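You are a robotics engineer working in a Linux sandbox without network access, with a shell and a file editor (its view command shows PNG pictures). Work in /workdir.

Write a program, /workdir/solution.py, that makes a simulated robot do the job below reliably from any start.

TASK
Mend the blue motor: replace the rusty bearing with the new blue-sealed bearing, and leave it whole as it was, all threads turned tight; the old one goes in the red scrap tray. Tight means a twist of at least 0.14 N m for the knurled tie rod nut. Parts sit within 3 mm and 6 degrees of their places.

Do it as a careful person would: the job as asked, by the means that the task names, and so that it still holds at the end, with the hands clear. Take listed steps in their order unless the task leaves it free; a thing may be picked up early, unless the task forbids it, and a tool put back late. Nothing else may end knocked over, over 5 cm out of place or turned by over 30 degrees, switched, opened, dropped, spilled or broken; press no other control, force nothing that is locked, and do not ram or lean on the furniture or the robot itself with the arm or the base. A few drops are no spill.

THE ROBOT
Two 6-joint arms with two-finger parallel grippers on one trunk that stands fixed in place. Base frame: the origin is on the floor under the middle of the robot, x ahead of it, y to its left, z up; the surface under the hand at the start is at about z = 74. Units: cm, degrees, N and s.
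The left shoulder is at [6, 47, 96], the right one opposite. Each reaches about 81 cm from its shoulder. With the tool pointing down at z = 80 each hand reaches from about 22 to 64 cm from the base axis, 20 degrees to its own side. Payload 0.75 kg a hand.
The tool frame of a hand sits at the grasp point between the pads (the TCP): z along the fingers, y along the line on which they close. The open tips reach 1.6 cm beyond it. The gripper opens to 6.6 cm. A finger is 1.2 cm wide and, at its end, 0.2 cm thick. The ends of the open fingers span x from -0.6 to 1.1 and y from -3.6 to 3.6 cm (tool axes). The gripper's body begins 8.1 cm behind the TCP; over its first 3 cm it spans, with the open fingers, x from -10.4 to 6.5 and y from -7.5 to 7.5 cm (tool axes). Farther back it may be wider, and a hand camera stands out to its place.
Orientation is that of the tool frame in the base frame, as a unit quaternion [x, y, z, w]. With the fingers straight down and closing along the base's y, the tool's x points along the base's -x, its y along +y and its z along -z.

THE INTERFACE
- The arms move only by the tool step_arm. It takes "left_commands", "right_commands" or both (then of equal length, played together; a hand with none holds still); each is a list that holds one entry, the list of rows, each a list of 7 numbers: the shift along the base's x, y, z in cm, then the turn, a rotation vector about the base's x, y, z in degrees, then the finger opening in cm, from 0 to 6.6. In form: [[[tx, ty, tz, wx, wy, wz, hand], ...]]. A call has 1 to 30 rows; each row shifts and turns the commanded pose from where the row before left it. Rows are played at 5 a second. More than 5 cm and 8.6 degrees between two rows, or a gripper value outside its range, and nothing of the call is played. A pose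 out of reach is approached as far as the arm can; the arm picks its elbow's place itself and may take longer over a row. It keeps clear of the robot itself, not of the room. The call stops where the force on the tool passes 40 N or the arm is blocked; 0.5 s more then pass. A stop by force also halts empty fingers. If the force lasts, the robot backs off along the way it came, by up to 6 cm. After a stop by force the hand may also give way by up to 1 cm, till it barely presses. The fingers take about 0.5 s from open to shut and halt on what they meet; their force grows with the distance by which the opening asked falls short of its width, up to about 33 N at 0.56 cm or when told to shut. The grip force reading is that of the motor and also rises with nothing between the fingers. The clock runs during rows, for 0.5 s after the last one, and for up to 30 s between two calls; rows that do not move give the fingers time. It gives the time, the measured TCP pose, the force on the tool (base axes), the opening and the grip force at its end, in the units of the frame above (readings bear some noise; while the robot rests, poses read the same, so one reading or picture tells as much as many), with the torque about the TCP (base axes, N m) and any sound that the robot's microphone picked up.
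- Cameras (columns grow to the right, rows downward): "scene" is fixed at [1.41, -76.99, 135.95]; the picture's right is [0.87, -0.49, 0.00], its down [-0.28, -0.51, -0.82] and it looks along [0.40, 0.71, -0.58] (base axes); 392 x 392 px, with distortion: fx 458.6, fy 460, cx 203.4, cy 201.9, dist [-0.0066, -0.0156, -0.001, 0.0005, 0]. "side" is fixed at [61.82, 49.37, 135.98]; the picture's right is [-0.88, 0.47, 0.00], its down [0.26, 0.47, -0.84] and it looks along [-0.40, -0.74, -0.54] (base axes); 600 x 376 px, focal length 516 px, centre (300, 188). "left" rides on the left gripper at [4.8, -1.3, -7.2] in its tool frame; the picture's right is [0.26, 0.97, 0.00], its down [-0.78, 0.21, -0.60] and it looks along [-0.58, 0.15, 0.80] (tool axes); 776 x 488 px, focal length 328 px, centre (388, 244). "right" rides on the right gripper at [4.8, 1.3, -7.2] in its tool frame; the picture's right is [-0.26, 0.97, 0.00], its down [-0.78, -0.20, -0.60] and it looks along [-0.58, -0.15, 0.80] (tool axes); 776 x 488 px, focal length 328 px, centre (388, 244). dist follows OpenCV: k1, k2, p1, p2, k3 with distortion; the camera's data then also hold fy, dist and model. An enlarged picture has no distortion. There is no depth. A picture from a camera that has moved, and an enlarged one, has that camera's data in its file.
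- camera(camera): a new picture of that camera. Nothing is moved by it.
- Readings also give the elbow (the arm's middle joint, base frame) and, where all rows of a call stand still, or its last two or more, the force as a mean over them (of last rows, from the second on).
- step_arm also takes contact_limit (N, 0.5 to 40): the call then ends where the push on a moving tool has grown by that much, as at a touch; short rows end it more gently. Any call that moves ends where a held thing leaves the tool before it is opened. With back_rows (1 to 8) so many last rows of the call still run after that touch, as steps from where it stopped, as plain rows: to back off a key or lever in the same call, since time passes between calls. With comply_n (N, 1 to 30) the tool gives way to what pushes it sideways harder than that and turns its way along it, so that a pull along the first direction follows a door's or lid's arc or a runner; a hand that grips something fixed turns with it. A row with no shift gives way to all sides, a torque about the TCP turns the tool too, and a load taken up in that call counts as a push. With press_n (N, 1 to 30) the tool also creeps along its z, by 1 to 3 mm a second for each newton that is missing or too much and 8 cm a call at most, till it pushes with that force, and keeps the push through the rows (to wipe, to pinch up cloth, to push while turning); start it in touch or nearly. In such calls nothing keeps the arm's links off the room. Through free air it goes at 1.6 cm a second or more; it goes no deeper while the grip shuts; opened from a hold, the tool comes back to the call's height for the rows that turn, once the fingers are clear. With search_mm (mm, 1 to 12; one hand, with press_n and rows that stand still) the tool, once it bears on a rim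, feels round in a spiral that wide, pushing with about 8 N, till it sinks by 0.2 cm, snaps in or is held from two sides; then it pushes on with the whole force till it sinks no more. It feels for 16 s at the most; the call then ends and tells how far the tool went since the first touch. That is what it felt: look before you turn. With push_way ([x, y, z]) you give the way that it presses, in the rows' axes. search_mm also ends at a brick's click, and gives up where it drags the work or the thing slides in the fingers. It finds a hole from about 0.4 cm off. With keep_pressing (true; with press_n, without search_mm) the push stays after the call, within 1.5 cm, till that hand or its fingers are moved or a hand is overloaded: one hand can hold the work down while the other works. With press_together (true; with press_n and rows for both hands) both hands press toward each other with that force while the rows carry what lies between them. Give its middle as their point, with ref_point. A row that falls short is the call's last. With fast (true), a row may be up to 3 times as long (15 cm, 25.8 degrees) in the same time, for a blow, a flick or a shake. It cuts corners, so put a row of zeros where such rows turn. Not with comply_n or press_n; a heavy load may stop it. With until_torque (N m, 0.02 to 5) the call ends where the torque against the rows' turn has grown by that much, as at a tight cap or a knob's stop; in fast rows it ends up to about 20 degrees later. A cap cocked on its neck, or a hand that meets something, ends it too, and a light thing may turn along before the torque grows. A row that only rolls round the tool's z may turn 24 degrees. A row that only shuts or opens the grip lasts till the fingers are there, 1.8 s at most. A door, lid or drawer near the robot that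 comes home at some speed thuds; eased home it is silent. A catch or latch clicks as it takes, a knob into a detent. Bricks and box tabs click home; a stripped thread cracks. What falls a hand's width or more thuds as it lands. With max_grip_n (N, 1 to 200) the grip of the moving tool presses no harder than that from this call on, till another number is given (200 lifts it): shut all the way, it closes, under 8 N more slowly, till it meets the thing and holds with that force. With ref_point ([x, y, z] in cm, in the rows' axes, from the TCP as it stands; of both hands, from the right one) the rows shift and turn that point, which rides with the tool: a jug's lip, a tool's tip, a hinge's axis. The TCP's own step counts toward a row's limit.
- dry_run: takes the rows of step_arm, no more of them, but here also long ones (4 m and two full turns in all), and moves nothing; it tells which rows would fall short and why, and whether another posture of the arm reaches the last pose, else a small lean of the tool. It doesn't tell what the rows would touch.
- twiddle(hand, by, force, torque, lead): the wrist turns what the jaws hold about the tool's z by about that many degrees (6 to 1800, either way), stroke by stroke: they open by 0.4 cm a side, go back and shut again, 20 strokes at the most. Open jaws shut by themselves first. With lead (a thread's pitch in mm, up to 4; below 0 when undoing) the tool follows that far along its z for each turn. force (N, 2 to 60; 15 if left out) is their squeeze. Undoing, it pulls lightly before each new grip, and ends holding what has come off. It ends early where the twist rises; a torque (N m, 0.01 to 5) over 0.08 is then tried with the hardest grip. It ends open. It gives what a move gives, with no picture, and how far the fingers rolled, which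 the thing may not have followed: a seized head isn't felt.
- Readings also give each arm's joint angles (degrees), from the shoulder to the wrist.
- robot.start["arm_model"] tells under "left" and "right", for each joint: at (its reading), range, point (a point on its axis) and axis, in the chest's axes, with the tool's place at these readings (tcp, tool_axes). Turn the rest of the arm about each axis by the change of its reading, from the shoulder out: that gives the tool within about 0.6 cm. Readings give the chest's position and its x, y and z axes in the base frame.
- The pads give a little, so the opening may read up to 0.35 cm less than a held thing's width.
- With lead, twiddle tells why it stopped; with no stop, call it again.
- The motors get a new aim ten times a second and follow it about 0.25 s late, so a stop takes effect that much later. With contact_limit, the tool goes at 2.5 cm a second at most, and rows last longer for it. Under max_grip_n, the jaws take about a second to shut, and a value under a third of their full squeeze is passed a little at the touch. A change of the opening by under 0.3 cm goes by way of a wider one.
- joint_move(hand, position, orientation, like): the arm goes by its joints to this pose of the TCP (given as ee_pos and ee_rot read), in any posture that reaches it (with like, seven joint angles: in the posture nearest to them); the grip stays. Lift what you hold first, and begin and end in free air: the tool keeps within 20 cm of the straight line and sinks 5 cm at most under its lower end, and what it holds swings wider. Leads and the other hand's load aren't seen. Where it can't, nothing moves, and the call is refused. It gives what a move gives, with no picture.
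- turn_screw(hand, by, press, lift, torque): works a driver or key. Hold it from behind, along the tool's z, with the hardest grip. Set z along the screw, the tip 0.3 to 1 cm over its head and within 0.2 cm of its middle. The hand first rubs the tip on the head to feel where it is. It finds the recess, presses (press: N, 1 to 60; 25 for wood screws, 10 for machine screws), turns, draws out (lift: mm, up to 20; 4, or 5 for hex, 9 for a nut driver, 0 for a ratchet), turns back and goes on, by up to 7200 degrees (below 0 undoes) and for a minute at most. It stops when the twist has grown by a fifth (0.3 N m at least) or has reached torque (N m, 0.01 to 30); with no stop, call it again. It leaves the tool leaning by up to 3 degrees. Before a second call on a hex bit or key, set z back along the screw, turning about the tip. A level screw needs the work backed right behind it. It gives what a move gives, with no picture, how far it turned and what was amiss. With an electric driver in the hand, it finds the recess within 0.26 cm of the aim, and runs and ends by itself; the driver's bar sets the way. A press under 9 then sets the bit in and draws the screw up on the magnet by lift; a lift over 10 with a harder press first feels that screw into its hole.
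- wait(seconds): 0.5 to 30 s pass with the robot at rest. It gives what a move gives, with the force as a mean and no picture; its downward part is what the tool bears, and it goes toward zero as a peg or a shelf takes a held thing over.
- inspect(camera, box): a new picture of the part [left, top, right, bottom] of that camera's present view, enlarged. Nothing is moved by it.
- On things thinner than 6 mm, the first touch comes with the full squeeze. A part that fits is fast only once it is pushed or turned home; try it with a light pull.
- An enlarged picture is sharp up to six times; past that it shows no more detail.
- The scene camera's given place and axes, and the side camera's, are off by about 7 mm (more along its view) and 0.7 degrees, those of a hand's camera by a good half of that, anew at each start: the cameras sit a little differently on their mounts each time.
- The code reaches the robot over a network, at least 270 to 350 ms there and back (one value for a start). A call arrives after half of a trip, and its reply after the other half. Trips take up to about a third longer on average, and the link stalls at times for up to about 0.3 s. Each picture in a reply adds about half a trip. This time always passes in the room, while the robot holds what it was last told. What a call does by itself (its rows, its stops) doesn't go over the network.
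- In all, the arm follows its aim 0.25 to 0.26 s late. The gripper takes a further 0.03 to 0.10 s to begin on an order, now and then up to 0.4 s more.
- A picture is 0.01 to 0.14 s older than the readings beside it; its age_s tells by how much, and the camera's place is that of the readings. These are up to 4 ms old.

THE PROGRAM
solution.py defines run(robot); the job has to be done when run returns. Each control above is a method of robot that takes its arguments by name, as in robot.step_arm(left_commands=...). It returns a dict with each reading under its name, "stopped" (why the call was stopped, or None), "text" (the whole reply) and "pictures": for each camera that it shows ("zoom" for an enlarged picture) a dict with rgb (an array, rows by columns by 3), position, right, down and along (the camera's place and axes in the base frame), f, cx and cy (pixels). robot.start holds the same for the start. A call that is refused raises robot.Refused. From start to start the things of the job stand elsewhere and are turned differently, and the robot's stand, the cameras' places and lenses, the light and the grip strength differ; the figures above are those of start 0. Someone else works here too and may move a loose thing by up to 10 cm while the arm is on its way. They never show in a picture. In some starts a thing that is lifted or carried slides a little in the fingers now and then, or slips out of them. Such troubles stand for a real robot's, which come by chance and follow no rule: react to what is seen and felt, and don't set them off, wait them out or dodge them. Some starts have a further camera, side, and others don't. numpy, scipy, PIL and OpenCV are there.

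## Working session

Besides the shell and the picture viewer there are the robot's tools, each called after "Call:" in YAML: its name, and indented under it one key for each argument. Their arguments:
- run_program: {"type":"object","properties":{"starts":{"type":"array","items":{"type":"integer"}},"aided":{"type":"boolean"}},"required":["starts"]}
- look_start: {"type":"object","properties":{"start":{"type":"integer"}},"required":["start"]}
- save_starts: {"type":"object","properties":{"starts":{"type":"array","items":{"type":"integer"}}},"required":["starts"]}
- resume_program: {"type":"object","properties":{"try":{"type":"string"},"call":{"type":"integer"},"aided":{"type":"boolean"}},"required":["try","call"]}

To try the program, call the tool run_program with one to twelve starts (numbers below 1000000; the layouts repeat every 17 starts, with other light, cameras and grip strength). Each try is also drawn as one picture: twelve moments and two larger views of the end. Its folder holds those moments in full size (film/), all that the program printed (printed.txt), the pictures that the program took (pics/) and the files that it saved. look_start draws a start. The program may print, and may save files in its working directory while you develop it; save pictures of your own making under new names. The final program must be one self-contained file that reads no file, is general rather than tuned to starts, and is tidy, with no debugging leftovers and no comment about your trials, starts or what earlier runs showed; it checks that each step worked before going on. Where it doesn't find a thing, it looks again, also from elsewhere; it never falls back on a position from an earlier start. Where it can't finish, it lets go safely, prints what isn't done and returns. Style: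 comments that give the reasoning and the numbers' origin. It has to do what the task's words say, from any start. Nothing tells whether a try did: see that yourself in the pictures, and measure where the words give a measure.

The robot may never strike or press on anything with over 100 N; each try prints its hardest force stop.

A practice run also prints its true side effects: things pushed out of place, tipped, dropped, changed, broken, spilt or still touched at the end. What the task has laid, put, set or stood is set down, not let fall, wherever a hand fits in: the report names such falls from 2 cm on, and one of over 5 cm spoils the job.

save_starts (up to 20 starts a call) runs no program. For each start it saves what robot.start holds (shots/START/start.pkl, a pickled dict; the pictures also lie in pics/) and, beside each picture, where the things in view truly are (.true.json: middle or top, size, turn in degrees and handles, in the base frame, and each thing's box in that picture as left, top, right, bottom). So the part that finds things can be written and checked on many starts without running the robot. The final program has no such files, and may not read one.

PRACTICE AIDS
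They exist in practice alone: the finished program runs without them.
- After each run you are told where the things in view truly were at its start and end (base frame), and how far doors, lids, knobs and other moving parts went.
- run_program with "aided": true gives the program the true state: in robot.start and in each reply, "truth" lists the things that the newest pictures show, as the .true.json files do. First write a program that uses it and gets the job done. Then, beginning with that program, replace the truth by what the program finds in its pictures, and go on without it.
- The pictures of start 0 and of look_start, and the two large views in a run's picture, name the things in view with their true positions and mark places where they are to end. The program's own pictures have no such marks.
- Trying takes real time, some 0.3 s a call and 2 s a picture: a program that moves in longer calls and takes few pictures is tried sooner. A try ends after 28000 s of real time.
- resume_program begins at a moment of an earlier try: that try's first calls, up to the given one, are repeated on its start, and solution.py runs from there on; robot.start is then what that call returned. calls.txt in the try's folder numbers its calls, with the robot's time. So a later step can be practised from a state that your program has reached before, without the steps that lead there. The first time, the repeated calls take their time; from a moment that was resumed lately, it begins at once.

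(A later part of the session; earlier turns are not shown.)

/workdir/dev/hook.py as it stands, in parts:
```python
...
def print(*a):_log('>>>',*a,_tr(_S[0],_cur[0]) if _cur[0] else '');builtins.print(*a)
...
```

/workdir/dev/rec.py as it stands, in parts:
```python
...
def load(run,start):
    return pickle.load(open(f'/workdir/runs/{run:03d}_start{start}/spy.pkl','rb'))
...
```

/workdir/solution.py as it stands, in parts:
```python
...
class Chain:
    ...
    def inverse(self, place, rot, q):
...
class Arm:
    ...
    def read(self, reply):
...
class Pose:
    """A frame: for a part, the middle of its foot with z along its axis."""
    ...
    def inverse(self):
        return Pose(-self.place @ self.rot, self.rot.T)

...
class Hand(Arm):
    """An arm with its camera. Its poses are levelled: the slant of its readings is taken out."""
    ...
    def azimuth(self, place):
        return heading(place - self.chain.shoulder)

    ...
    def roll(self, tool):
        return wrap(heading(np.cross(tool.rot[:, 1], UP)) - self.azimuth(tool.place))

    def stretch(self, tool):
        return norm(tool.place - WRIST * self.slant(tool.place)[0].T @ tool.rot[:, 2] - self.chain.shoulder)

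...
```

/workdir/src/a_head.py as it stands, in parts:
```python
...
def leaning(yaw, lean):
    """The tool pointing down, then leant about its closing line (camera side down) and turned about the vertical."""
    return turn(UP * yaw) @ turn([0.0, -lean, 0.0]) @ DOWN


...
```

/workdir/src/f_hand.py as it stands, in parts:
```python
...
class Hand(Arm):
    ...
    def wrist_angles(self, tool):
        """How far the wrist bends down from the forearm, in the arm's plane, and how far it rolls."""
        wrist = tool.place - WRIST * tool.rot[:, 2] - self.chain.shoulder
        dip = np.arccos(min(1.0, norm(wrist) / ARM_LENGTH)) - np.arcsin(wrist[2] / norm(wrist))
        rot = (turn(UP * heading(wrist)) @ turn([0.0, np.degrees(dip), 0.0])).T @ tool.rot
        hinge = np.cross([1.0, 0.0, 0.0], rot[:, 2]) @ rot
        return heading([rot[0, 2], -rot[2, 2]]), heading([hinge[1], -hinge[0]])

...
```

```bash
cd /workdir && cat src/h_job.py
```

```text
YAWS = np.arange(0.0, 360.0, 15.0)
LEANS = (0.0, 4.0, 8.0, 12.0, 16.0, 20.0, 25.0, 30.0, 36.0, 42.0, -8.0, -16.0)
MOST_LEAN_AT_MOTOR = 25.0
NUT_ROLL, STROKE, NUT_PITCH, NUT_REST = 90.0, 286.0, 0.08, 0.45
THREAD = 2150.0
LOOKOUTS = np.array([(0, 0, 0), (-14, 0, 0), (14, 0, 0), *((x, y, 0) for x in (-12, 12) for y in (-48, -22, 22, 48))])
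LEAN_RANGE = (-38.0, 46.0)
TIGHT, WRIST_FRICTION = 0.14, 0.04


def opening_for(shape):
    return shape.width + 1.2


def pecks(shape):
    """Small shifts and turns round a seat, the nearest first."""
    shifts = [np.zeros(3), *circle(shape.play, 0.0, 4), *circle(1.2 * shape.play, 0.0, 4) @ turn(UP * 45.0),
              *circle(2.2 * shape.play, 0.0, 7)]
    spins = [0.0, 0.0, 2.0, -2.0, 0.0] if shape is SHIELD else [0.0]
    return [(shift, spins[k % len(spins)]) for k, shift in enumerate(shifts)]


class Job:
    def __init__(self, robot):
        self.robot, self.bench = robot, Bench()
        self.hands = [Hand(robot, "left"), Hand(robot, "right")]
        self.tray, self.new = Part(TRAY), Part(NEW_BEARING)
        self.bench.parts += [self.tray, self.new]
        self.worker = None

    # ---- moving about

    def rest(self, hand):
        if hand.resting:
            return
        tool = hand.upright(hand.chain.shoulder * [0.0, 0.75, 0.0] + [28.0, 0.0, 104.0])
        if self.bench.motor:
            self.travel(hand, tool)
        else:
            hand.jump(tool.place, tool.rot)
        hand.resting = True

    def travel(self, hand, tool, opening=None, within=None):
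        """Up as far as need be, across, and down to a pose, with the other hand out of the way."""
        hanging, radius = 1.9, 5.0
        if hand.part:
            hull = hand.part.hull(pose=hand.tool @ hand.grasp.inverse())
            hanging, radius = max(hanging, hand.place[2] - hull[:, 2].min()), max(radius, hand.part.shape.radius + 1.0)
        if min(hand.tool.tilt(), tool.tilt()) < 180.0 - MOST_LEAN_AT_MOTOR - 2.0:
            hanging, radius = max(hanging, 3.0), 18.0
        height = self.bench.clear_height(hand.place, tool.place, hanging, radius, [hand.part])
        if hand.place[2] < height - 0.4:
            hand.go(hand.tool.shifted(UP * (height - hand.place[2])), pace=2.0)
        if hand.tool.rot[:, 2] @ tool.rot[:, 2] < np.cos(np.radians(45.0)):
            hand.go(hand.upright(hand.place, hand.roll(hand.tool)))
        roll = hand.roll(tool) - hand.roll(hand.tool)
        if abs(roll) > 100.0:
            hand.grip(hand.opening, 0, roll, 15.0 if hand.part else 23.9)
        if tool.place[2] < height - 0.4:
            hand.go(tool.shifted(UP * (height - tool.place[2])), opening=opening)
        hand.go(tool, opening=opening, within=within)

    def other(self, hand):
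        return self.hands[hand is self.hands[0]]

    def use(self, hand):
        self.rest(self.other(hand))
        return hand

    def nearest_hand(self, place):
        return min(self.hands, key=lambda hand: hand.distance(place) - (hand is self.worker) * 2.0)

    # ---- planning

    def effort(self, hand, part, tool, at_seat, without=()):
        """What speaks against holding a part with the tool in this pose; infinite where it can't be done."""
        bench, shape, table = self.bench, part.shape, self.bench.motor.place[2]
        if at_seat and shape is NUT:
            return abs(hand.roll(tool) - NUT_ROLL) / 30.0
        top = table + SHAFT_TOP + 2.0 + shape.tip + 1.6
        stretches = hand.stretch(tool), hand.stretch(tool.shifted(UP * (top - tool.place[2])))
        if max(stretches) > EASY_REACH or min(stretches) < LEAST_REACH:
            return np.inf
        bend, roll = hand.wrist_angles(tool)
        if abs(roll) > 140.0 or not 12.0 < bend < 115.0:
            return np.inf
        on_top = at_seat or tool.place[2] > table + 10.0 and norm((tool.place - bench.motor.place)[:2]) < 8.0
        bodies = bench.bodies([part, *without], not on_top)
        if on_top and not at_seat:
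            bodies += [(bench.motor.place, 2.1, table + 12.0), (bench.motor.place, 0.6, table + SHAFT_TOP)]
        gap = min(bench.gap(hand.corners(tool, opening_for(shape)), bodies), tool.at(BODY)[:, 2].min() - table - 0.8)
        return np.inf if gap < -0.3 else (roll / 90.0) ** 2 + 2.0 * max(0.0, 2.0 - gap) ** 2

    def plan(self, hand, part, goal=None, to_motor=False, pose=None):
        """The best grasp (effort, hand, grasp) that also lets the hand put the part at a goal."""
        shape, best, seated = part.shape, (np.inf, hand, None), not pose and part.seated()
        for lean in LEANS:
            if abs(lean) / 5.0 > best[0]:
                continue
            if (seated or to_motor) and abs(lean) > (0.0 if shape is NUT else MOST_LEAN_AT_MOTOR):
                continue
            grasps = [shape.grasp(yaw, lean) for yaw in YAWS]
            efforts = abs(lean) / 5.0 + np.array([self.effort(hand, part, (pose or part.pose) @ grasp, seated)
                                                  for grasp in grasps])
            if goal and efforts.min() < best[0]:
                there = np.array([self.effort(hand, part, goal @ grasp, to_motor, [self.tray]) for grasp in grasps])
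                efforts += np.min([np.roll(there, -int(spin / 15.0)) + extra
                                   for spin, extra in self.spins(shape, to_motor)], axis=0)
            if efforts.min() < best[0]:
                best = (efforts.min(), hand, grasps[np.argmin(efforts)])
        return best

    @staticmethod
    def spins(shape, on_motor):
        """The turns that a part may be put down with, each with what speaks against it."""
        if on_motor and shape.period:
            return [(spin, 6.0 * (spin != 0)) for spin in np.arange(0.0, 360.0, shape.period)]
        return [(spin, 0.0) for spin in YAWS]

    def best_turn(self, hand, goal, on_motor, without=(), next_grasps=()):
        """The effort of putting the held part at a goal, and that goal, turned as suits the hand best."""
        return min(((extra + sum(self.effort(hand, hand.part, goal.spun(spin) @ grasp, on_motor, without)
                                 for grasp in (hand.grasp, *next_grasps)), goal.spun(spin))
                    for spin, extra in self.spins(hand.part.shape, on_motor)), key=lambda pair: pair[0])

    def free_spot(self, hand, taker, goal=None, to_motor=False, next_grasps=()):
        """A bare place on the table for the held part, from which the taker can fetch it and put it at a goal."""
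        bench, part = self.bench, hand.part
        room = max(part.shape.radius, 4.5) + 2.5
        other = self.other(hand)

        def drawback(place):
            crowding = sum(max(0.0, room + radius - norm((place - foot)[:2])) for foot, radius, _ in bench.bodies([part]))
            crowding += max(0.0, 18.0 - norm(place - bench.motor.place)) + max(0.0, 24.0 - place[0])
            far = sum(max(0.0, each.distance(place) - 52.0) for each in (hand, taker))
            near = max(0.0, 31.0 - hand.distance(place))
            in_the_way = max(0.0, 72.0 - other.distance(place)) * (taker is hand)
            return norm(place - bench.motor.place) + 6.0 * crowding + 1.5 * (far + near) + in_the_way

        best = (np.inf, None)
        for place in sorted(grid(bench.motor.place, [32, 36, 0], 2.0), key=drawback)[:500]:
            if drawback(place) > best[0]:
                break
            if bench.bare(place, part.shape.radius + 1.5):
                effort, pose = self.best_turn(hand, Pose(place), False, (), next_grasps)
                if taker is not hand and effort + drawback(place) < best[0]:
                    effort += self.plan(taker, part, goal, to_motor, pose)[0]
                if effort + drawback(place) < best[0]:
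                    best = (effort + drawback(place), pose)
        if not best[1]:
            raise Trouble(f"there is no room for the {part.shape.name}")
        return best[1]

    # ---- looking

    def fixed_views(self):
        return [View(self.robot.camera(camera=name)["pictures"][name])
                for name in ("scene", "side") if name in self.robot.start["pictures"]]

    def overviews(self, hand, place):
        """Pictures all round, from high over a place or as near it as the hand gets."""
        outward = (place - hand.chain.shoulder) * [1.0, 1.0, 0.0]
        place = place * [1.0, 1.0, 0.0] + outward * (np.clip(norm(outward), 32.0, 50.0) / norm(outward) - 1.0) + UP * 103.0
        for roll in (0.0, 120.0, -120.0):
            self.travel(self.use(hand), hand.upright(place, roll), opening=6.6)
            yield hand.view()

    def examine(self, hand, part, reach, spin_doubt=180.0):
        """Measure a resting part within reach of where it is thought to be, and level the hand by it."""
        if part.fallen:
            return self.examine_fallen(hand, part, reach)
        shape, view = part.shape, hand.view(part.hull(reach))
        if hand.part:
            view.cover(hand.part.hull(0.3, hand.tool @ hand.grasp.inverse()))
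        shaft = [(0.6, 0.0, self.bench.motor.place[2] + SHAFT_TOP - part.pose.place[2])]
        solids = shaft if part.on_motor and shape in (SHIELD, *BEARINGS) else []
        found = spot([view], shape, grid(part.pose.place, [reach, reach, 0.0], scan_step(shape))).place
        ray = (found - view.place) / norm(found - view.place)
        places = [part.pose.place, found, found + 0.8 * ray, found - 0.8 * ray, *found + circle(0.45, 0.0, 4)]
        levels = 0.0 if solids and shape.radius < 2.0 else shape.levels
        doubt = np.hypot(hand.slant(hand.place)[1], 1.0) if levels else 0.5
        pose = best_fit(fit_shape(view, shape, Pose(place, part.pose.rot), doubt, spin_doubt, solids) for place in places)
        if pose.quality < SEEN or pose.tilt() > 2.0 * doubt + 1.5:
            return False
        part.pose = hand.level(pose, levels)
        return True

    def examine_fallen(self, hand, part, reach):
        """Measure a part that may lie any way round."""
        shape, step = part.shape, scan_step(part.shape)
        middle, depth = shape.middle(part.pose), 2.0 if part.on_motor else 0.5
        view = hand.view(middle + grid(0.0, np.ones(3), 1.0) * (shape.radius + np.array([reach, reach, depth])))
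        twins = [twin for twin in self.bench.parts if twin.shape is shape and twin is not part and twin.pose]
        for twin in twins:
            view.cover(twin.hull(0.5))
        if shape.radius < 2.0:
            foot = UP * shape.height / 2
            middle, reach = spot([view], shape, grid(middle - foot, [reach, reach, 0.0], step)).place + foot, 1.0
        flat = shape is NUT and not part.on_motor
        tilts = NUT_TILTS if flat else ANY_TILTS + NUT_TILTS[1:] * (shape is NUT)
        pose = fit_fallen(view, shape, grid(middle, [reach, reach, depth], step), tilts, 2.0 if flat else 10.0)
        if pose.quality < SURE or any(norm(pose.place - twin.pose.place) < 1.5 for twin in twins):
            return False
        part.pose = pose.spun_toward(part.pose, shape.period)
        return True

    def bearing_seat(self, hand, guess):
        """The bearing's place on the shaft, from the ring of copper windings round it."""
        stator = Part(STATOR, guess)
        if not self.examine(hand, stator, 2.5):
            raise Trouble("the open motor isn't seen")
        return stator.pose

    def sighting(self, part, views):
        """Where a part that lies on the table shows in these pictures."""
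        shape = part.shape
        places = grid(np.array([48.0, 0.0, self.bench.motor.place[2]]), [30.0, 85.0, 0.0], scan_step(shape))
        places = places[np.linalg.norm((places - views[-1].place)[:, :2], axis=1) < 55.0]
        pose = spot([self.bench.mask(view, part) for view in views], shape, places)
        return pose if pose.quality > 0.45 else None

    def search(self, part):
        """Look for a part that has fallen or been moved: round where it was last, then all over the bench."""
        motor = self.bench.motor.place
        last = part.last = part.pose or part.last or self.bench.motor
        part.pose, part.fallen = None, True
        for place in [last.place, *sorted(motor + LOOKOUTS, key=lambda place: norm(place - last.place))]:
            hand = self.nearest_hand(place)
            for view in self.overviews(hand, place):
                guesses = [(self.sighting(part, [view]), False, 2.0)]
                if norm((place - motor)[:2]) < 12.0 and (part.seat or part.on_motor):
                    top = Pose([*motor[:2], (part.seat or last).place[2]], last.rot).upright()
                    guesses.insert(0, (top, True, 6.0))
                for guess, on_motor, reach in guesses:
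                    trial = copy(part)
                    trial.pose, trial.on_motor = guess and Pose(guess.place, last.upright().rot), on_motor
                    if guess and (part.shape is TRAY or self.examine_fallen(hand, trial, reach)):
                        part.pose, part.on_motor = guess if part.shape is TRAY else trial.pose, on_motor
                        return
        raise Trouble(f"the {part.shape.name} is nowhere to be seen")

    def survey(self):
        """Find the motor, the leaflet, the tray and the new bearing. Gives the cowl."""
        bench = self.bench
        for hand in self.hands:
            self.rest(hand)
            if hand.camera.quality < 0.8:
                picture = self.robot.camera(camera=hand.side)["pictures"][hand.side]
                hand.camera = max(hand.camera, find_camera(picture, hand.stated_camera, hand.width),
                                  key=lambda pose: pose.quality)
        fixed = self.fixed_views()
        views = fixed + [View(picture) for picture in self.robot.start["pictures"].values()]
        bench.motor = spot(views, MOTOR, grid(np.array([42.0, 0.0, TABLE]), [22.0, 40.0, 0.0], 1.0))
        hand = self.worker = min(self.hands, key=lambda hand: hand.distance(bench.motor.place + [0.0, 4.0, 0.0]))
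        cowl = self.add(COWL, bench.motor.shifted(UP * 9.6))
        for shift in (np.zeros(3), *circle(7.0, 0.0, 4)):
            cowl.pose = bench.motor.shifted(shift + UP * 9.6)
            self.travel(hand, cowl.pose @ self.plan(hand, cowl)[2] @ Pose([2.0, 0.0, -10.0]))
            if self.examine(hand, cowl, 9.0):
                break
        else:
            raise Trouble("the motor is nowhere to be seen")
        bench.motor = Pose(cowl.pose.place - UP * 9.6)
        bench.views = fixed + list(self.overviews(hand, bench.motor.place))
        other = self.other(hand)
        bench.views.append(next(self.overviews(other, bench.motor.place)))
        self.examine(other, copy(cowl), 4.0)
        leaflet = spot(bench.views, LEAFLET, grid(bench.motor.place + [26.0, 0.0, 0.0], [18.0, 45.0, 0.0], 1.2))
        bench.leaflet = leaflet if leaflet.quality > 0.5 else None
        for part in (self.tray, self.new):
            part.pose = self.sighting(part, bench.views)
            if not part.pose:
                self.search(part)
< truncated lines 274-303 >
...  return False
        if part.on_motor and not part.seat:
            part.seat = part.pose
        hand.go(part.pose @ grasp, within=0.15, pace=1.0)
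        return True

    def close(self, hand, part, grasp):
        hand.grip(0.0, 4)
        if not hand.holds(part.shape):
            raise Trouble(f"the fingers shut to {hand.width:.1f} cm, not on the {part.shape.name}")
        hand.part, hand.grasp = part, grasp

    def fetch(self, part, hands, goal=None, to_motor=False):
        """Take hold of a part with one of these hands so that it can put it at a goal, if need be by way of the table."""
        for _ in range(10):
            self.locate(part)
            takers = [part.hand] if part.on_motor and part.hand else self.hands
            plans = [self.plan(hand, part, goal, to_motor) for hand in takers if hand in hands]
            effort, hand, grasp = min(plans + [(np.inf, None, None)], key=lambda plan: plan[0])
            direct = effort < np.inf
            if not direct:
                effort, hand, grasp = min((self.plan(hand, part) for hand in takers), key=lambda plan: plan[0])
            if effort == np.inf:
                raise Trouble(f"no hand gets at the {part.shape.name}")
            if not self.approach(hand, part, grasp):
                continue
            if part.shape is NUT and part.seated():
                self.unscrew(hand, part)
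            else:
                self.close(hand, part, grasp)
            self.lift(hand)
            if direct:
                return hand
            taker = min(hands, key=lambda hand: hand.distance(goal.place))
            self.set_down(hand, self.free_spot(hand, taker, goal, to_motor))
        raise Trouble(f"the {part.shape.name} could not be taken")

    def lift(self, hand):
        part = hand.part
        way = UP if part.shape is NUT or not part.on_motor else part.pose.rot[:, 2]
        tool = (part.pose @ hand.grasp).shifted(way * (part.shape.entry + 0.8 if part.on_motor else 1.5))
        hand.go(tool, pace=0.7)
        if hand.place[2] < tool.place[2] - 1.2:
            raise Trouble(f"the {part.shape.name} didn't come along")
        part.on_motor = part.fallen = False

    def sink(self, hand, tool, lowest, step):
        """Lower the tool in steps toward a height over this pose till something holds it up. Gives its height."""
        height = hand.place[2] - tool.place[2]
        for aim in np.linspace(height, lowest, max(1, int(np.ceil((height - lowest) / step))) + 1)[1:]:
            hand.go(tool.shifted(UP * aim), pace=0.5)
            height = hand.place[2] - tool.place[2]
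            if height > aim + 0.25 and hand.force[2] > 4.5 or height > aim + 0.7:
                break
        return height

    def release(self, hand, part, pose):
        hand.grip(opening_for(part.shape))
        part.pose, hand.part = pose, None
        hand.go(hand.tool.shifted(UP * (part.shape.height - part.shape.tip + 1.2)), pace=1.2)

    def set_down(self, hand, goal):
        tool = goal @ hand.grasp
        self.travel(hand, tool.shifted(UP * 1.3), within=0.3)
        self.release(hand, hand.part, goal.shifted(UP * self.sink(hand, tool, -1.3, 0.35)))

    def measure_hold(self, hand):
        """See how the part sits in the fingers; it may have slid down or swung about the pads."""
        part, held = hand.part, hand.grasp.inverse()
        view = hand.view(part.hull(0.6, hand.tool @ held))
        pivot = Pose([part.shape.bite, 0.0, 1.1])
        guesses = (hand.tool @ pivot @ Pose([0.0, 0.0, slide], turn([0.0, swing, 0.0])) @ pivot.inverse() @ held
                   for swing in (0.0, 5.0, -5.0, 11.0, -11.0, 18.0, -18.0, 27.0, -27.0) for slide in (0.0, 0.4, 0.8))
        best = best_fit(fit_shape(view, part.shape, guess, 3.0, 10.0) for guess in guesses)
        if best.quality < SEEN:
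            raise Trouble(f"the {part.shape.name} isn't seen in the fingers")
        hand.grasp = best.inverse() @ hand.tool
        return best

    def park(self, part):
        """Take a part off the motor and set it on the table."""
        self.locate(part)
        if part.on_motor:
            hand = self.fetch(part, [part.hand])
            self.set_down(hand, self.free_spot(hand, hand))
            if not self.examine(hand, part, 1.5, 20.0):
                part.fallen = True
                self.search(part)
                self.park(part)

    def scrap(self, part):
        """Set a part down in the middle of the tray."""
        tray = self.tray
        hand = self.fetch(part, self.hands, tray.pose.shifted(UP * 0.4))
        for _ in range(4):
            goal = self.best_turn(hand, tray.pose.shifted(UP * 0.4), False, [tray])[1]
            self.travel(hand, goal @ hand.grasp @ Pose([-2.0, 0.0, -12.0]))
            planned = tray.pose.place
            seen = spot([hand.view()], TRAY, grid(planned, [14.0, 14.0, 0.0], 0.4))
            if seen.quality > 0.35:
                tray.pose = seen
            if seen.quality > 0.5 and norm(seen.place - planned) < 3.0:
                break
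        else:
            raise Trouble("the scrap tray isn't where it was")
        self.set_down(hand, self.best_turn(hand, tray.pose.shifted(UP * 0.4), False, [tray])[1])
        if not self.examine(hand, part, 1.0):
            print("the bearing isn't seen in the tray")

    def insert(self, hand):
        """Lower the held part onto its seat, feeling round for the way in where it stands on something."""
        part, shape = hand.part, hand.part.shape
        goal = self.best_turn(hand, part.seat, True)[1]
        rest = NUT_REST if shape is NUT else 0.0
        self.travel(hand, (goal @ hand.grasp).shifted(UP * (shape.entry + 1.0)))
        if not part.hand:
            goal = part.seat = self.bearing_seat(hand, goal)
        for shift, spin in pecks(shape):
            self.measure_hold(hand)
            tool = goal.shifted(shift).spun(spin) @ hand.grasp
            hand.go(tool.shifted(UP * min(hand.place[2] - tool.place[2], shape.entry + 1.0)), within=0.4 * shape.play)
            clicks = hand.clicks
            height = self.sink(hand, tool, rest - 0.3, 0.3 if shape is NUT else 0.45)
            for push in (8.0, 16.0, 24.0):
                if shape.clicks and height < 1.0 and hand.clicks == clicks:
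                    hand.go(tool.shifted(-0.1 * UP), push=-push * UP, rest=2)
            pose = self.measure_hold(hand)
            if pose.place[2] - goal.place[2] < rest + 0.3 and pose.tilt() < 5.0:
                return pose
            hand.go(hand.tool.shifted(UP * 1.2), pace=0.6)
        raise Trouble(f"the {shape.name} doesn't go on")

    def fit(self, part):
        hand = part.hand
        part.started = part.started and not part.fallen and self.approach(hand, part, self.plan(hand, part)[2])
        if not part.started:
            hand = self.fetch(part, [part.hand] if part.hand else self.hands, part.seat, True)
            part.pose, part.on_motor = self.insert(hand), True
        if part.shape is NUT:
            self.screw_on(hand, part)
        self.release(hand, part, part.pose)
        if not self.examine(hand, part, 0.8, 8.0):
            raise Trouble(f"the {part.shape.name} isn't seen on the motor")
        miss = part.seat.inverse() @ part.pose
        if norm(miss.place[:2]) > 0.6 or abs(miss.place[2]) > 0.3:
            raise Trouble(f"the {part.shape.name} is {norm(miss.place):.2f} cm off its seat")

    # ---- nuts

    def stroke(self, hand, nut, way, angle, **options):
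        """Open, roll back, centre the fingers on the nut, shut, and turn it anticlockwise (way 1) or clockwise."""
        hand.part, roll = None, -way * STROKE / 2
        hand.grip(opening_for(NUT) - 0.1, 2, roll - hand.roll(hand.tool))
        nut.pose = nut.seat.shifted(UP * np.clip(NUT_PITCH * nut.undone / 360.0, 0.0, NUT_REST))
        hand.go(Pose(nut.pose.place) @ NUT.grasp(hand.azimuth(nut.pose.place) + roll, 0.0), within=0.15)
        nut.undone += min(0.0, way * angle)
        hand.grip(0.0, 4, way * angle, **options)
        if not hand.holds(NUT):
            raise Trouble("the fingers lost the nut")
        nut.undone += max(0.0, way * angle)

    def unscrew(self, hand, nut):
        """Turn the nut off the whole thread and keep hold of it."""
        self.stroke(hand, nut, 1, STROKE)
        while nut.undone < THREAD + 100.0:
            self.stroke(hand, nut, 1, STROKE)
        hand.part, hand.grasp = nut, Pose(nut.pose.place).inverse() @ hand.tool
        nut.pose = Pose(nut.pose.place)

    def screw_on(self, hand, nut):
        """Long strokes while the seat is sure to be far, then short steps till the twist is there."""
        if not nut.started:
            nut.undone, nut.started = THREAD, True
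        while nut.undone > STROKE + 100.0:
            self.stroke(hand, nut, -1, STROKE, push=-6.0 * UP * (nut.undone > THREAD - 2 * STROKE), squeeze=12.0)
        seated = False
        for _ in range(9):
            self.stroke(hand, nut, -1, 0.0)
            for _ in range(11):
                hand.spin(-14.0 if seated else -23.9)
                nut.undone = max(0.0, nut.undone - 23.9)
                if hand.torque[2] > TIGHT - 0.02:
                    break
            if seated and hand.torque[2] >= TIGHT + WRIST_FRICTION and hand.holds(NUT):
                return
            seated = hand.torque[2] > TIGHT - 0.02
        nut.started = False
        raise Trouble("the nut doesn't get tight")

    def locate(self, part):
        """See to it that a part's place is known, and that a nut stands upright."""
        for _ in range(10):
            if not part.pose:
                self.search(part)
            if part.shape is not NUT or part.pose.tilt() < ASKEW:
                return
            self.upend(part)
        raise Trouble("the nut can't be stood up")

    def upending_grasps(self, hand, nut):
        """Grasps across a fallen nut's head, as (effort, hand, grasp, the tool's lean at putting it down, stage)."""
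        floor, axis = nut.pose.at(nut_hull())[:, 2].min(), nut.pose.rot[:, 2]
        frame = turn(UP * heading(axis)) @ turn([0.0, nut.pose.tilt(), 0.0])
        for lean in np.arange(-180.0, 180.0, 3.0):
            for stage, (tilt, leeway) in enumerate(((0.0, 13.0), (80.0, 32.0), (180.0, 0.0))):
                wanted = lean - np.copysign(tilt, lean)
                put_lean = np.clip(wanted, *LEAN_RANGE)
                if abs(wanted - put_lean) <= leeway:
                    break
            for yaw in YAWS:
                rot = frame @ leaning(yaw, lean)
                if rot[2, 2] < -0.62 and abs(rot[2, 1]) < 0.55:
                    tool = Pose(nut.pose.at(1.5 * UP) - rot @ PAD, rot)
                    tool = tool.shifted(UP * max(0.0, floor + 0.2 - hand.corners(tool, NUT.width + 0.6)[:40, 2].min()))
                    effort = self.effort(hand, nut, tool, False) + 20.0 * stage + 20.0 * abs(rot[2, 1])
                    effort += abs(wanted - put_lean) / 3.0 + (abs(put_lean) + 180.0 - tool.tilt()) / 30.0
                    yield effort, hand, nut.pose.inverse() @ tool, put_lean, stage

    def upend(self, nut):
        """Take a fallen nut with the hand leant one way and put it down with the hand leant the other."""
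        effort, hand, grasp, lean, stage = min((plan for hand in self.hands for plan in self.upending_grasps(hand, nut)),
                                               key=lambda plan: plan[0])
        if effort == np.inf:
            raise Trouble("no hand gets at the fallen nut")
        if not self.approach(hand, nut, grasp):
            return
        self.close(hand, nut, grasp)
        self.lift(hand)
        tool = Pose(-leaning(0.0, lean) @ PAD, leaning(0.0, lean))
        lie = tool @ grasp.inverse()
        rise = -UP * lie.at(nut_hull())[:, 2].min()
        hand.grasp = tool.shifted(rise)
        next_grasps = [NUT.grasp(0.0, lean) for lean in LEAN_RANGE] if stage else []
        self.set_down(hand, self.free_spot(hand, hand, next_grasps=next_grasps))
        nut.pose, nut.fallen = nut.pose @ lie.shifted(rise), True
        if not self.examine(hand, nut, 2.0):
            self.search(nut)

    # ---- the job

    def let_go(self, hand, part):
        """After a mishap: set down what the hand still holds, or open it, and get clear."""
        held = hand.part is part and hand.holds(part.shape)
        if held and not part.on_motor:
            self.set_down(hand, self.free_spot(hand, hand))
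            part.fallen = True
            return
        if hand.part is part and not held:
            self.lost(part, hand.place)
        hand.part = None
        hand.grip(opening_for(part.shape))
        hand.go(hand.tool.shifted(UP * max(4.0, 99.0 - hand.place[2])), pace=1.5)

    def lost(self, part, place):
        part.last = Pose(place, part.pose.rot)
        part.pose, part.fallen = None, True

    def persist(self, step, part):
        """Do a step, and begin it anew where something goes wrong."""
        busy = False
        for _ in range(4):
            try:
                for hand in self.hands:
                    if busy and not hand.resting:
                        self.let_go(hand, part)
                return step(part)
            except Trouble as trouble:
                print(f"{part.shape.name}: {trouble}")
                busy = True
        raise Trouble(f"giving up at the {part.shape.name}")

    def work(self):
        bench = self.bench
        cowl = self.survey()
        cowl.hand = self.worker
        self.persist(self.park, cowl)
        bench.motor = Pose(cowl.seat.place - UP * 9.6)
        fan = self.add(FAN, bench.motor.shifted(UP * 12.9))
        fan.hand = self.worker
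        self.persist(self.park, fan)
        shield = self.add(SHIELD, bench.motor.shifted(UP * 10.0))
        nuts = []
        self.look_at_shield(self.worker, shield)
        for x in (-4.5, 4.5):
            nuts.append(self.add(NUT, shield.pose @ Pose([x, 0.0, 0.6])))
        nuts.sort(key=lambda nut: self.worker.distance(nut.pose.place))
        for nut in nuts:
            nut.hand = self.nearest_hand(nut.pose.place)
            if nut.hand is not self.worker:
                self.look_at_shield(nut.hand, shield)
            self.persist(self.park, nut)
        shield.hand = self.worker
        self.persist(self.park, shield)
        old = self.add(OLD_BEARING, shield.seat.shifted(UP * 0.4))
        self.persist(self.scrap, old)
        self.new.seat = shield.seat.shifted(UP * 0.4)
        for part in (self.new, shield, *reversed(nuts), fan, cowl):
            self.persist(self.fit, part)
        for hand in self.hands:
            self.rest(hand)

    def look_at_shield(self, hand, shield):
        for _ in range(3):
            self.travel(self.use(hand), shield.pose @ self.plan(hand, shield)[2] @ Pose([0.0, 0.0, -8.0]), 6.6)
            if self.examine(hand, shield, 2.5):
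                return
        raise Trouble("the end shield isn't seen")


def run(robot):
    Job(robot).work()
```

```bash
cd /workdir && sed -n 270,308p src/h_job.py; cat dev/build.py; cat dev/hook.py; cat dev/short.py dev/drop1.py; cat dev/brief.py dev/s.sh
```

```text
        for part in (self.tray, self.new):
            part.pose = self.sighting(part, bench.views)
            if not part.pose:
                self.search(part)
        return cowl

    def add(self, shape, pose):
        part = Part(shape, pose, on_motor=True)
        self.bench.parts.append(part)
        return part

    # ---- taking and putting

    def approach(self, hand, part, grasp):
        """Bring the open fingers round a part. False if it isn't as it was thought to be."""
        shape, planned = part.shape, part.pose
        opening, hover = opening_for(shape), shape.height - shape.tip + 0.9
        self.travel(self.use(hand), planned @ grasp @ Pose([0.0, 0.0, -5.0 - shape.radius / 2]), opening)
        on_shaft = shape in BEARINGS and part.seated() and not part.fallen
        if on_shaft:
            part.pose = self.bearing_seat(hand, planned)
        if not self.examine(hand, part, 0.3 if on_shaft else 1.5 if part.on_motor else 4.0):
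            self.search(part)
            return False
        if part.fallen and part.pose.tilt() < ASKEW:
            part.pose, part.fallen = part.pose.upright(), False
        if norm(part.pose.place - planned.place) > 2.5 or norm(turn_vector(planned.rot.T @ part.pose.rot)) > 15.0:
            return False
        hand.go(part.pose @ grasp @ Pose([0.0, 0.0, -hover]), within=0.2)
        seen = part.pose
        if not self.examine(hand, part, 0.8, 8.0):
            return False
        if norm(part.pose.place - seen.place) > 0.6 or norm(turn_vector(seen.rot.T @ part.pose.rot)) > 10.0:
            return False
        if part.on_motor and not part.seat:
            part.seat = part.pose
        hand.go(part.pose @ grasp, within=0.15, pace=1.0)
        return True

import glob,sys,ast
code='\n\n'.join(open(f).read().rstrip('\n')+'\n' for f in sorted(glob.glob('/workdir/src/[a-z]_*.py')))
if 'clean' not in sys.argv: code+="\n\nexec(compile(open('/workdir/dev/hook.py').read(),'hook','exec'))\n"
ast.parse(code);open('/workdir/solution.py','w').write(code);print(len(code.split('\n')),'lines')
# dev only: logs what the program does beside the truth
import pickle,traceback,builtins,time,functools
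np.set_printoptions(suppress=True,precision=2,linewidth=220)
def _log(*a):
    with open('log.txt','a') as f: builtins.print(*a,file=f)
class _Spy:
    def __init__(s,r): s._r=r;s.start=r.start;s.Refused=r.Refused;s.n=0;s.truth=r.start.get('truth');s.clock=0;s.pics=[];s.calls=[];s.fits=[]
    def __getattr__(s,name):
        f=getattr(s._r,name)
        def g(**k):
            r=f(**k);s.n+=1;s.truth=r.get('truth');s.clock=r.get('clock',s.clock)
            if name in('camera','inspect'):
                for c,p in r['pictures'].items():
                    q=dict(p);q['rgb']=cv2.imencode('.jpg',np.asarray(p['rgb'])[...,::-1],[cv2.IMWRITE_JPEG_QUALITY,97,cv2.IMWRITE_JPEG_SAMPLING_FACTOR,cv2.IMWRITE_JPEG_SAMPLING_FACTOR_444])[1];s.pics.append(dict(n=s.n,cam=k.get('camera'),pic=q,truth=s.truth))
                line=f"{s.n} {name} {k} pic{len(s.pics)-1}"
            else:
                side=k.get('hand') or ('left' if 'left_commands' in k else 'right')
                rows=k.get(side+'_commands',[[]])[0];d=np.sum(rows,0)[:6].round(2).tolist() if rows else ''
                o={a:b for a,b in k.items() if 'commands' not in a and a not in('hand','position','orientation','like') and b!=200}
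                ex=[l for l in r['text'].split('\n') if l and not l.startswith(('left','right','chest','clock','stopped','stops so','truth'))]
                line=f"{s.n} {side[0]} t{r.get('clock')} n{len(rows)} {d} {round(rows[-1][6],2) if rows else name} {o or ''} -> {r.get(side+'_ee_pos')} F{r.get(side+'_mean force',r.get(side+'_force'))} Tz{r.get(side+'_ft_torque',[0,0,0])[2]} w{r.get(side+'_gripper_width')} g{r.get(side+'_gripper_force')} {r.get('stopped') or ''} {ex or ''} {_tr(s,_cur[0]) if _cur[0] else ''}"
                s.calls.append(dict(n=s.n,name=name,k=k,r={a:b for a,b in r.items() if a not in('pictures','text')}))
                if r.get('stopped') or ex: _log('      !',s.n,(r.get('stopped') or '')[:110],ex)
            _log('        ',line) if 0 else open('spy.txt','a').write(line+'\n')
            return r
        return g
def print(*a):_log('>>>',*a,_tr(_S[0],_cur[0]) if _cur[0] else '');builtins.print(*a)
_NAMES={'cowl':'cowl','fan':'cream fan','nut':'nut','end shield':'shield','rusty bearing':'rusty','new bearing':'sealed','scrap tray':'scrap tray','open motor':'blue motor'}
_cur=[None];_S=[None];_depth=[0]
def _truth(s,part):
    T=[t for t in (s.truth or []) if _NAMES[part.shape.name] in t['name'] and 'centre' in t]
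    if not T:return None
    ref=part.pose.place if part.pose else np.zeros(3)
    for h in _S[1].hands if len(_S)>1 else []:
        if h.part is part: ref=h.place
    return min(T,key=lambda t:norm(np.array(t['centre'])-ref))
def _tr(s,part):
    t=_truth(s,part)
    return f"T{t['centre']} y{t['yaw']} t{t['tilt']}" if t else 'T-'
def _fmt(x):
    if isinstance(x,Pose):return f"{x.place} y{heading(x.rot[:,0]):.1f} t{x.tilt():.1f} q{x.quality:.2f}"
    if isinstance(x,Part):return x.shape.name
    if isinstance(x,Hand):return x.side
    if isinstance(x,(list,tuple)):return '['+','.join(map(_fmt,x))+']'
    if isinstance(x,float):return '%.2f'%x
    if isinstance(x,View):return 'view'
    return str(x)
def _wrap(name,before):
    if not hasattr(Job,name):return
    f=getattr(Job,name)
    def g(self,*a,**k):
        s=_S[0];part=next((x for x in a if isinstance(x,Part)),None) or next((x.part for x in a if isinstance(x,Hand)),None)
        hand=next((x for x in a if isinstance(x,Hand)),None)
        if part:_cur[0]=part
        ind='  '*_depth[0]
        if before:_log(f"{ind}[{s.n} t{s.clock:.0f}] {name} {_fmt(a)}")
        _depth[0]+=1;g0=hand.grasp if hand else None
        try:r=f(self,*a,**k)
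        finally:_depth[0]-=1
        ex=''
        if name=='examine':ex=f"{_fmt(part.pose) if r else ''} slant{turn_vector(hand.slant(hand.place)[0])[:2]} {_tr(s,part)} pic{len(s.pics)-1} fits{[round(float(x['pose'].quality),2) for x in s.fits if x['pic']==len(s.pics)-1]}"
        if name=='measure_hold' and hand.grasp:d=hand.grasp.inverse();ex=f"inhand{d.place} turn{turn_vector(d.rot@g0.rot)} {_tr(s,part)} pic{len(s.pics)-1}"
        if name=='twist':ex=f"g{s.calls[-1]['r'][hand.side+'_gripper_force']} {_tr(s,_cur[0])}"
        if name in('sink','release'):ex=f"F{hand.force.round(0)} {_tr(s,part)}"
        if name=='survey':ex=f"leaflet {_fmt(self.bench.leaflet)} tray {_fmt(self.tray.pose)} {_tr(s,self.tray)} new {_fmt(self.new.pose)} cams {[(h.camera.place-h.stated_camera.place,round(h.camera.quality,2)) for h in self.hands]}"
        if name=='approach' and r:ex=f"roll {hand.roll(hand.tool):.0f} lean {180-hand.tool.tilt():.1f} stretch {hand.stretch(hand.tool):.1f} miss {hand.place-(part.pose@a[2]).place}"
        if not before or ex:_log(f"{ind}[{s.n} t{s.clock:.0f}] {name} {_fmt(part) if part else ''} -> {_fmt(r)} {ex}")
        return r
    setattr(Job,name,g)
for _n in('park','fit','scrap','search','unscrew','screw_on','insert','set_down','survey','tighten','let_go','upend'):_wrap(_n,True)
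for _n in('examine','measure_hold','sink','release','sighting','approach','twist'):_wrap(_n,False)
_fit0=fit_shape
def fit_shape(view,shape,guess,*a,**k):
    p=_fit0(view,shape,guess,*a,**k);s=_S[0];J=_S[1] if len(_S)>1 else None
    cam=s.pics[-1]['cam'];h=[h for h in J.hands if h.side==cam]
    if h:s.fits.append(dict(pic=len(s.pics)-1,shape=shape.name,guess=guess,pose=p,args=a,camera=Pose(view.place,view.axes.T),tool=h[0].tool,slant=h[0].slant(h[0].place)[0],width=h[0].width,held=h[0].part is not None))
    return p
_init0=Job.__init__
def _init(self,*a):_S.append(self);_init0(self,*a)
Job.__init__=_init
_run0=run
def run(robot):
    s=_S[0]=_Spy(robot);t=time.process_time()
    try:_run0(s)
    except BaseException:_log(traceback.format_exc());builtins.print('CRASH',traceback.format_exc()[-300:])
    finally:
        _log('END t',s.clock,'calls',s.n,'pics',len(s.pics),'cpu %.0f'%(time.process_time()-t))
        P=lambda p:(p.place,p.rot,p.quality)
        pickle.dump(dict(pics=s.pics,calls=s.calls,fits=[{k:P(v) if isinstance(v,Pose) else v for k,v in f.items()} for f in s.fits]),open('spy.pkl','wb'))
_MODE=open('/workdir/dev/mode.txt').read().split()
if len(_MODE):exec(compile(open('/workdir/dev/'+_MODE[0]+'.py').read(),_MODE[0],'exec'))
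def _work(self):
    bench=self.bench
    cowl=self.survey();cowl.hand=self.worker
    self.persist(self.park,cowl)
    bench.motor=Pose(cowl.seat.place-UP*9.6)
    fan=self.add(FAN,bench.motor.shifted(UP*12.9));fan.hand=self.worker
    self.persist(self.park,fan)
    shield=self.add(SHIELD,bench.motor.shifted(UP*10.0))
    self.look_at_shield(self.worker,shield)
    nuts=[self.add(NUT,shield.pose@Pose([x,0,.6])) for x in(-4.5,4.5)]
    nut=max(nuts,key=lambda nut:self.worker.distance(nut.pose.place))
    nut.hand=self.nearest_hand(nut.pose.place)
    if nut.hand is not self.worker:self.look_at_shield(nut.hand,shield)
    self.persist(self.park,nut)
    for part in(nut,fan,cowl):self.persist(self.fit,part)
    for hand in self.hands:self.rest(hand)
Job.work=_work
import os
def _slow(self,hand,nut,tag):
    self.stroke(hand,nut,1,0.0);out=[]
    for k in range(12):
        hand.spin(2.5);t=_truth(_S[0],nut);out.append(f"{t['yaw']:.0f}({100*hand.torque[2]:.0f})")
    _log('>>> BREAK',tag,' '.join(out))
def _shots(self,part,hand):
    s=_S[0]
    hand.part=None;hand.go(hand.tool.shifted(UP*max(2,95-hand.place[2])),opening=6.6)
    s.wait(seconds=6);s.camera(camera='scene')
    guess=hand.place*[1,1,0]+[0,0,74];part.pose=Pose(guess)
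    seen={}
    for v in self.overviews(hand,hand.place):
        for t in s.truth:
            if _NAMES[part.shape.name] in t['name'] and 'centre' in t and not(part.shape is NUT and t['tilt']==0 and abs(t['centre'][2]-85.6)<.05):seen=t
    _log('>>> FELL',part.shape.name,seen,'from',guess)
    if not seen:return
    c=np.array(seen['centre']);part.pose=Pose(c-UP*part.shape.height/2)
    hand=self.nearest_hand(c)
    for roll,up in((0,9.),(100,7.),(-100,7.),(-100,4.)):
        up+=part.shape.radius
        self.travel(self.use(hand),hand.upright(c+UP*up,roll),part.shape.width+1.2)
        v=hand.view(part.hull(2.0 if up>6 else .8))
        s.fits.append(dict(pic=len(s.pics)-1,shape=part.shape.name,guess=part.pose,pose=part.pose,args=('fell',seen),camera=Pose(v.place,v.axes.T),tool=hand.tool,slant=hand.slant(hand.place)[0],width=hand.width,held=False))
def _work(self):
    bench=self.bench;rng=np.random.default_rng(int(abs(self.hands[0].camera.place[0])*1e4))
    cowl=self.survey();cowl.hand=self.worker
    self.persist(self.park,cowl)
    bench.motor=Pose(cowl.seat.place-UP*9.6)
    fan=self.add(FAN,bench.motor.shifted(UP*12.9));fan.hand=self.worker
    self.persist(self.park,fan)
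    shield=self.add(SHIELD,bench.motor.shifted(UP*10.0))
    self.look_at_shield(self.worker,shield)
    nuts=[self.add(NUT,shield.pose@Pose([x,0,.6])) for x in(-4.5,4.5)]
    nut=min(nuts,key=lambda nut:self.worker.distance(nut.pose.place))
    hand=nut.hand=self.worker
    self.approach(hand,nut,self.plan(hand,nut)[2])
    _slow(self,hand,nut,'orig')
    self.stroke(hand,nut,1,100.);nut.undone=90.;nut.started=True
    self.screw_on(hand,nut);_slow(self,hand,nut,'mine');nut.started=False
    self.release(hand,nut,nut.pose)
    hand=self.fetch(nut,[nut.hand])
    if rng.random()<.4:
        hand.go(hand.tool.shifted(np.r_[rng.normal(0,.4,2),rng.uniform(.5,3)]))
    else:
        goal=self.free_spot(hand,hand)@hand.grasp
        self.travel(hand,Pose(goal.place+UP*rng.uniform(4,9),goal.rot@turn([0,rng.uniform(15,35),0])))
    hand.grip(3.3)
    try:_shots(self,nut,hand)
    except Trouble as e:_log('>>>',e)
    part=fan if rng.random()<.5 else cowl
    hand=self.fetch(part,[part.hand],part.seat,True)
    a=rng.uniform(0,6.3)
    self.travel(hand,(self.best_turn(hand,part.seat,True)[1]@hand.grasp).shifted(UP*(part.shape.entry+1.2)+rng.uniform(.3,3)*np.array([np.cos(a),np.sin(a),0])))
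    hand.grip(part.shape.width+1.2)
    _shots(self,part,hand)
Job.work=_work
import sys,glob,re
run=int(sys.argv[1])
for d in sorted(glob.glob(f'/workdir/runs/{run:03d}_start*'),key=lambda d:int(d.split('start')[1])):
    try:L=open(d+'/log.txt').read().split('\n')
    except: print(d,'no log');continue
    print('==',d.split('/')[-1],[l for l in L if l.startswith('END')])
    last=''
    for l in L:
        if re.match(r'\[\d+ t\d+\] (park|fit|scrap)',l):last=l
        if l.startswith('>>>') or ' ~ ' in l or 'Trouble:' in l or 'Error' in l or 'Refused' in l or(' ! ' in l and 'pop' not in l and 'click' not in l and 'torque' not in l):print('  ',last[:28].ljust(28),l.strip()[:170])
#!/bin/bash
# s.sh run start from to
sed -n "$3,$4p" /workdir/runs/$(printf %03d $1)_start$2/spy.txt | sed 's/; the commanded pose is now the measured one//; s/stopped in //; s/{.until_torque.: /{ut/' | sed -E 's/, /,/g; s/ +/ /g' | cut -c1-${5:-200}
```

```bash
cd /workdir && sed -i 's/\[:40, 2\]/[:20, 2]/' src/h_job.py && : > dev/mode.txt && sed -i "s/'let_go','upend'/'let_go','upend','locate'/; s/'examine','measure_hold','sink','release','sighting','approach','twist'/'examine','examine_fallen','measure_hold','sink','release','sighting','approach','twist'/; s/if name=='examine':/if name.startswith('examine'):/" dev/hook.py && sed -i "s/'upend','locate'/'upend'/" dev/hook.py && python3 dev/build.py && cat > dev/t1.py <<'E'
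import pickle,sys
src=open('/workdir/solution.py').read().split("exec(compile")[0];exec(src)
np.set_printoptions(suppress=True,precision=1,linewidth=200)
class R:
    Refused=Exception
r=R();r.start=pickle.load(open('/workdir/shots/0/start.pkl','rb'))
for side in('left','right'):
    h=Hand(r,side);print(side,h.joints,h.wrist_angles(h.tool),h.roll(h.tool))
    for roll in(0,60,-60):
        for lean in(0,25,-25):
            p=np.array([40,h.chain.shoulder[1]*.3,80.]);t=Pose(p,leaning(h.azimuth(p)+roll,lean))
            q=h.chain.inverse(t.place,t.rot,h.q);print(roll,lean,q,np.array(h.wrist_angles(t)),round(h.stretch(t),1),round(h.roll(t)))
E
python3 dev/t1.py
```

```text
1477 lines
left [61.3 21.8  0.  59.4  0.  99.7 61.1] (99.79169326571096, 61.16944073581415) 61.144259346318734
0 0 [44.1 36.  88.  -0.  56.  -0. ] [56.4 -0. ] 47.5 0
0 25 [ 44.1  26.3 111.2  -0.   17.5  -0. ] [18.1 -0. ] 38.9 0
0 -25 [44.1 53.9 57.1  0.  94.1 -0. ] [94.2  0. ] 55.8 0
60 0 [44.  36.  88.   0.  56.  59.9] [56.4 60. ] 47.5 60
60 25 [ 53.7  32.8  98.7 -34.2  44.7  93.5] [39.8 93.2] 43.8 60
60 -25 [36.  46.1 72.6 19.9 78.1 44.8] [77.7 45. ] 52.1 60
-60 0 [ 44.1  36.   88.   -0.   56.  -60. ] [ 56.4 -60. ] 47.5 -60
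-60 25 [ 34.4  32.8  98.7  34.2  44.7 -93.6] [ 39.8 -93.2] 43.8 -60
-60 -25 [ 52.1  46.1  72.6 -19.9  78.1 -44.9] [ 77.7 -45. ] 52.1 -60
right [40.8  7.8  0.  79.6  0.  93.6 40.5] (93.87672775999184, -40.48887815903559) -40.49096937530797
0 0 [44.1 36.  88.  -0.  56.  -0. ] [56.4  0. ] 47.5 0
0 25 [ 44.1  26.3 111.2  -0.   17.5  -0. ] [18.1  0. ] 38.9 0
0 -25 [44.1 53.9 57.  -0.  94.1 -0. ] [94.2 -0. ] 55.8 0
60 0 [ 44.1  36.   88.   -0.   56.  -60. ] [56.4 60. ] 47.5 60
60 25 [ 34.4  32.8  98.7  34.2  44.7 -93.6] [39.8 93.2] 43.8 60
60 -25 [ 52.1  46.1  72.6 -19.9  78.1 -44.9] [77.7 45. ] 52.1 60
-60 0 [44.  36.  88.   0.  56.  59.9] [ 56.4 -60. ] 47.5 -60
-60 25 [ 53.7  32.8  98.7 -34.2  44.7  93.5] [ 39.8 -93.2] 43.8 -60
-60 -25 [36.  46.1 72.6 19.9 78.1 44.8] [ 77.7 -45. ] 52.1 -60
```

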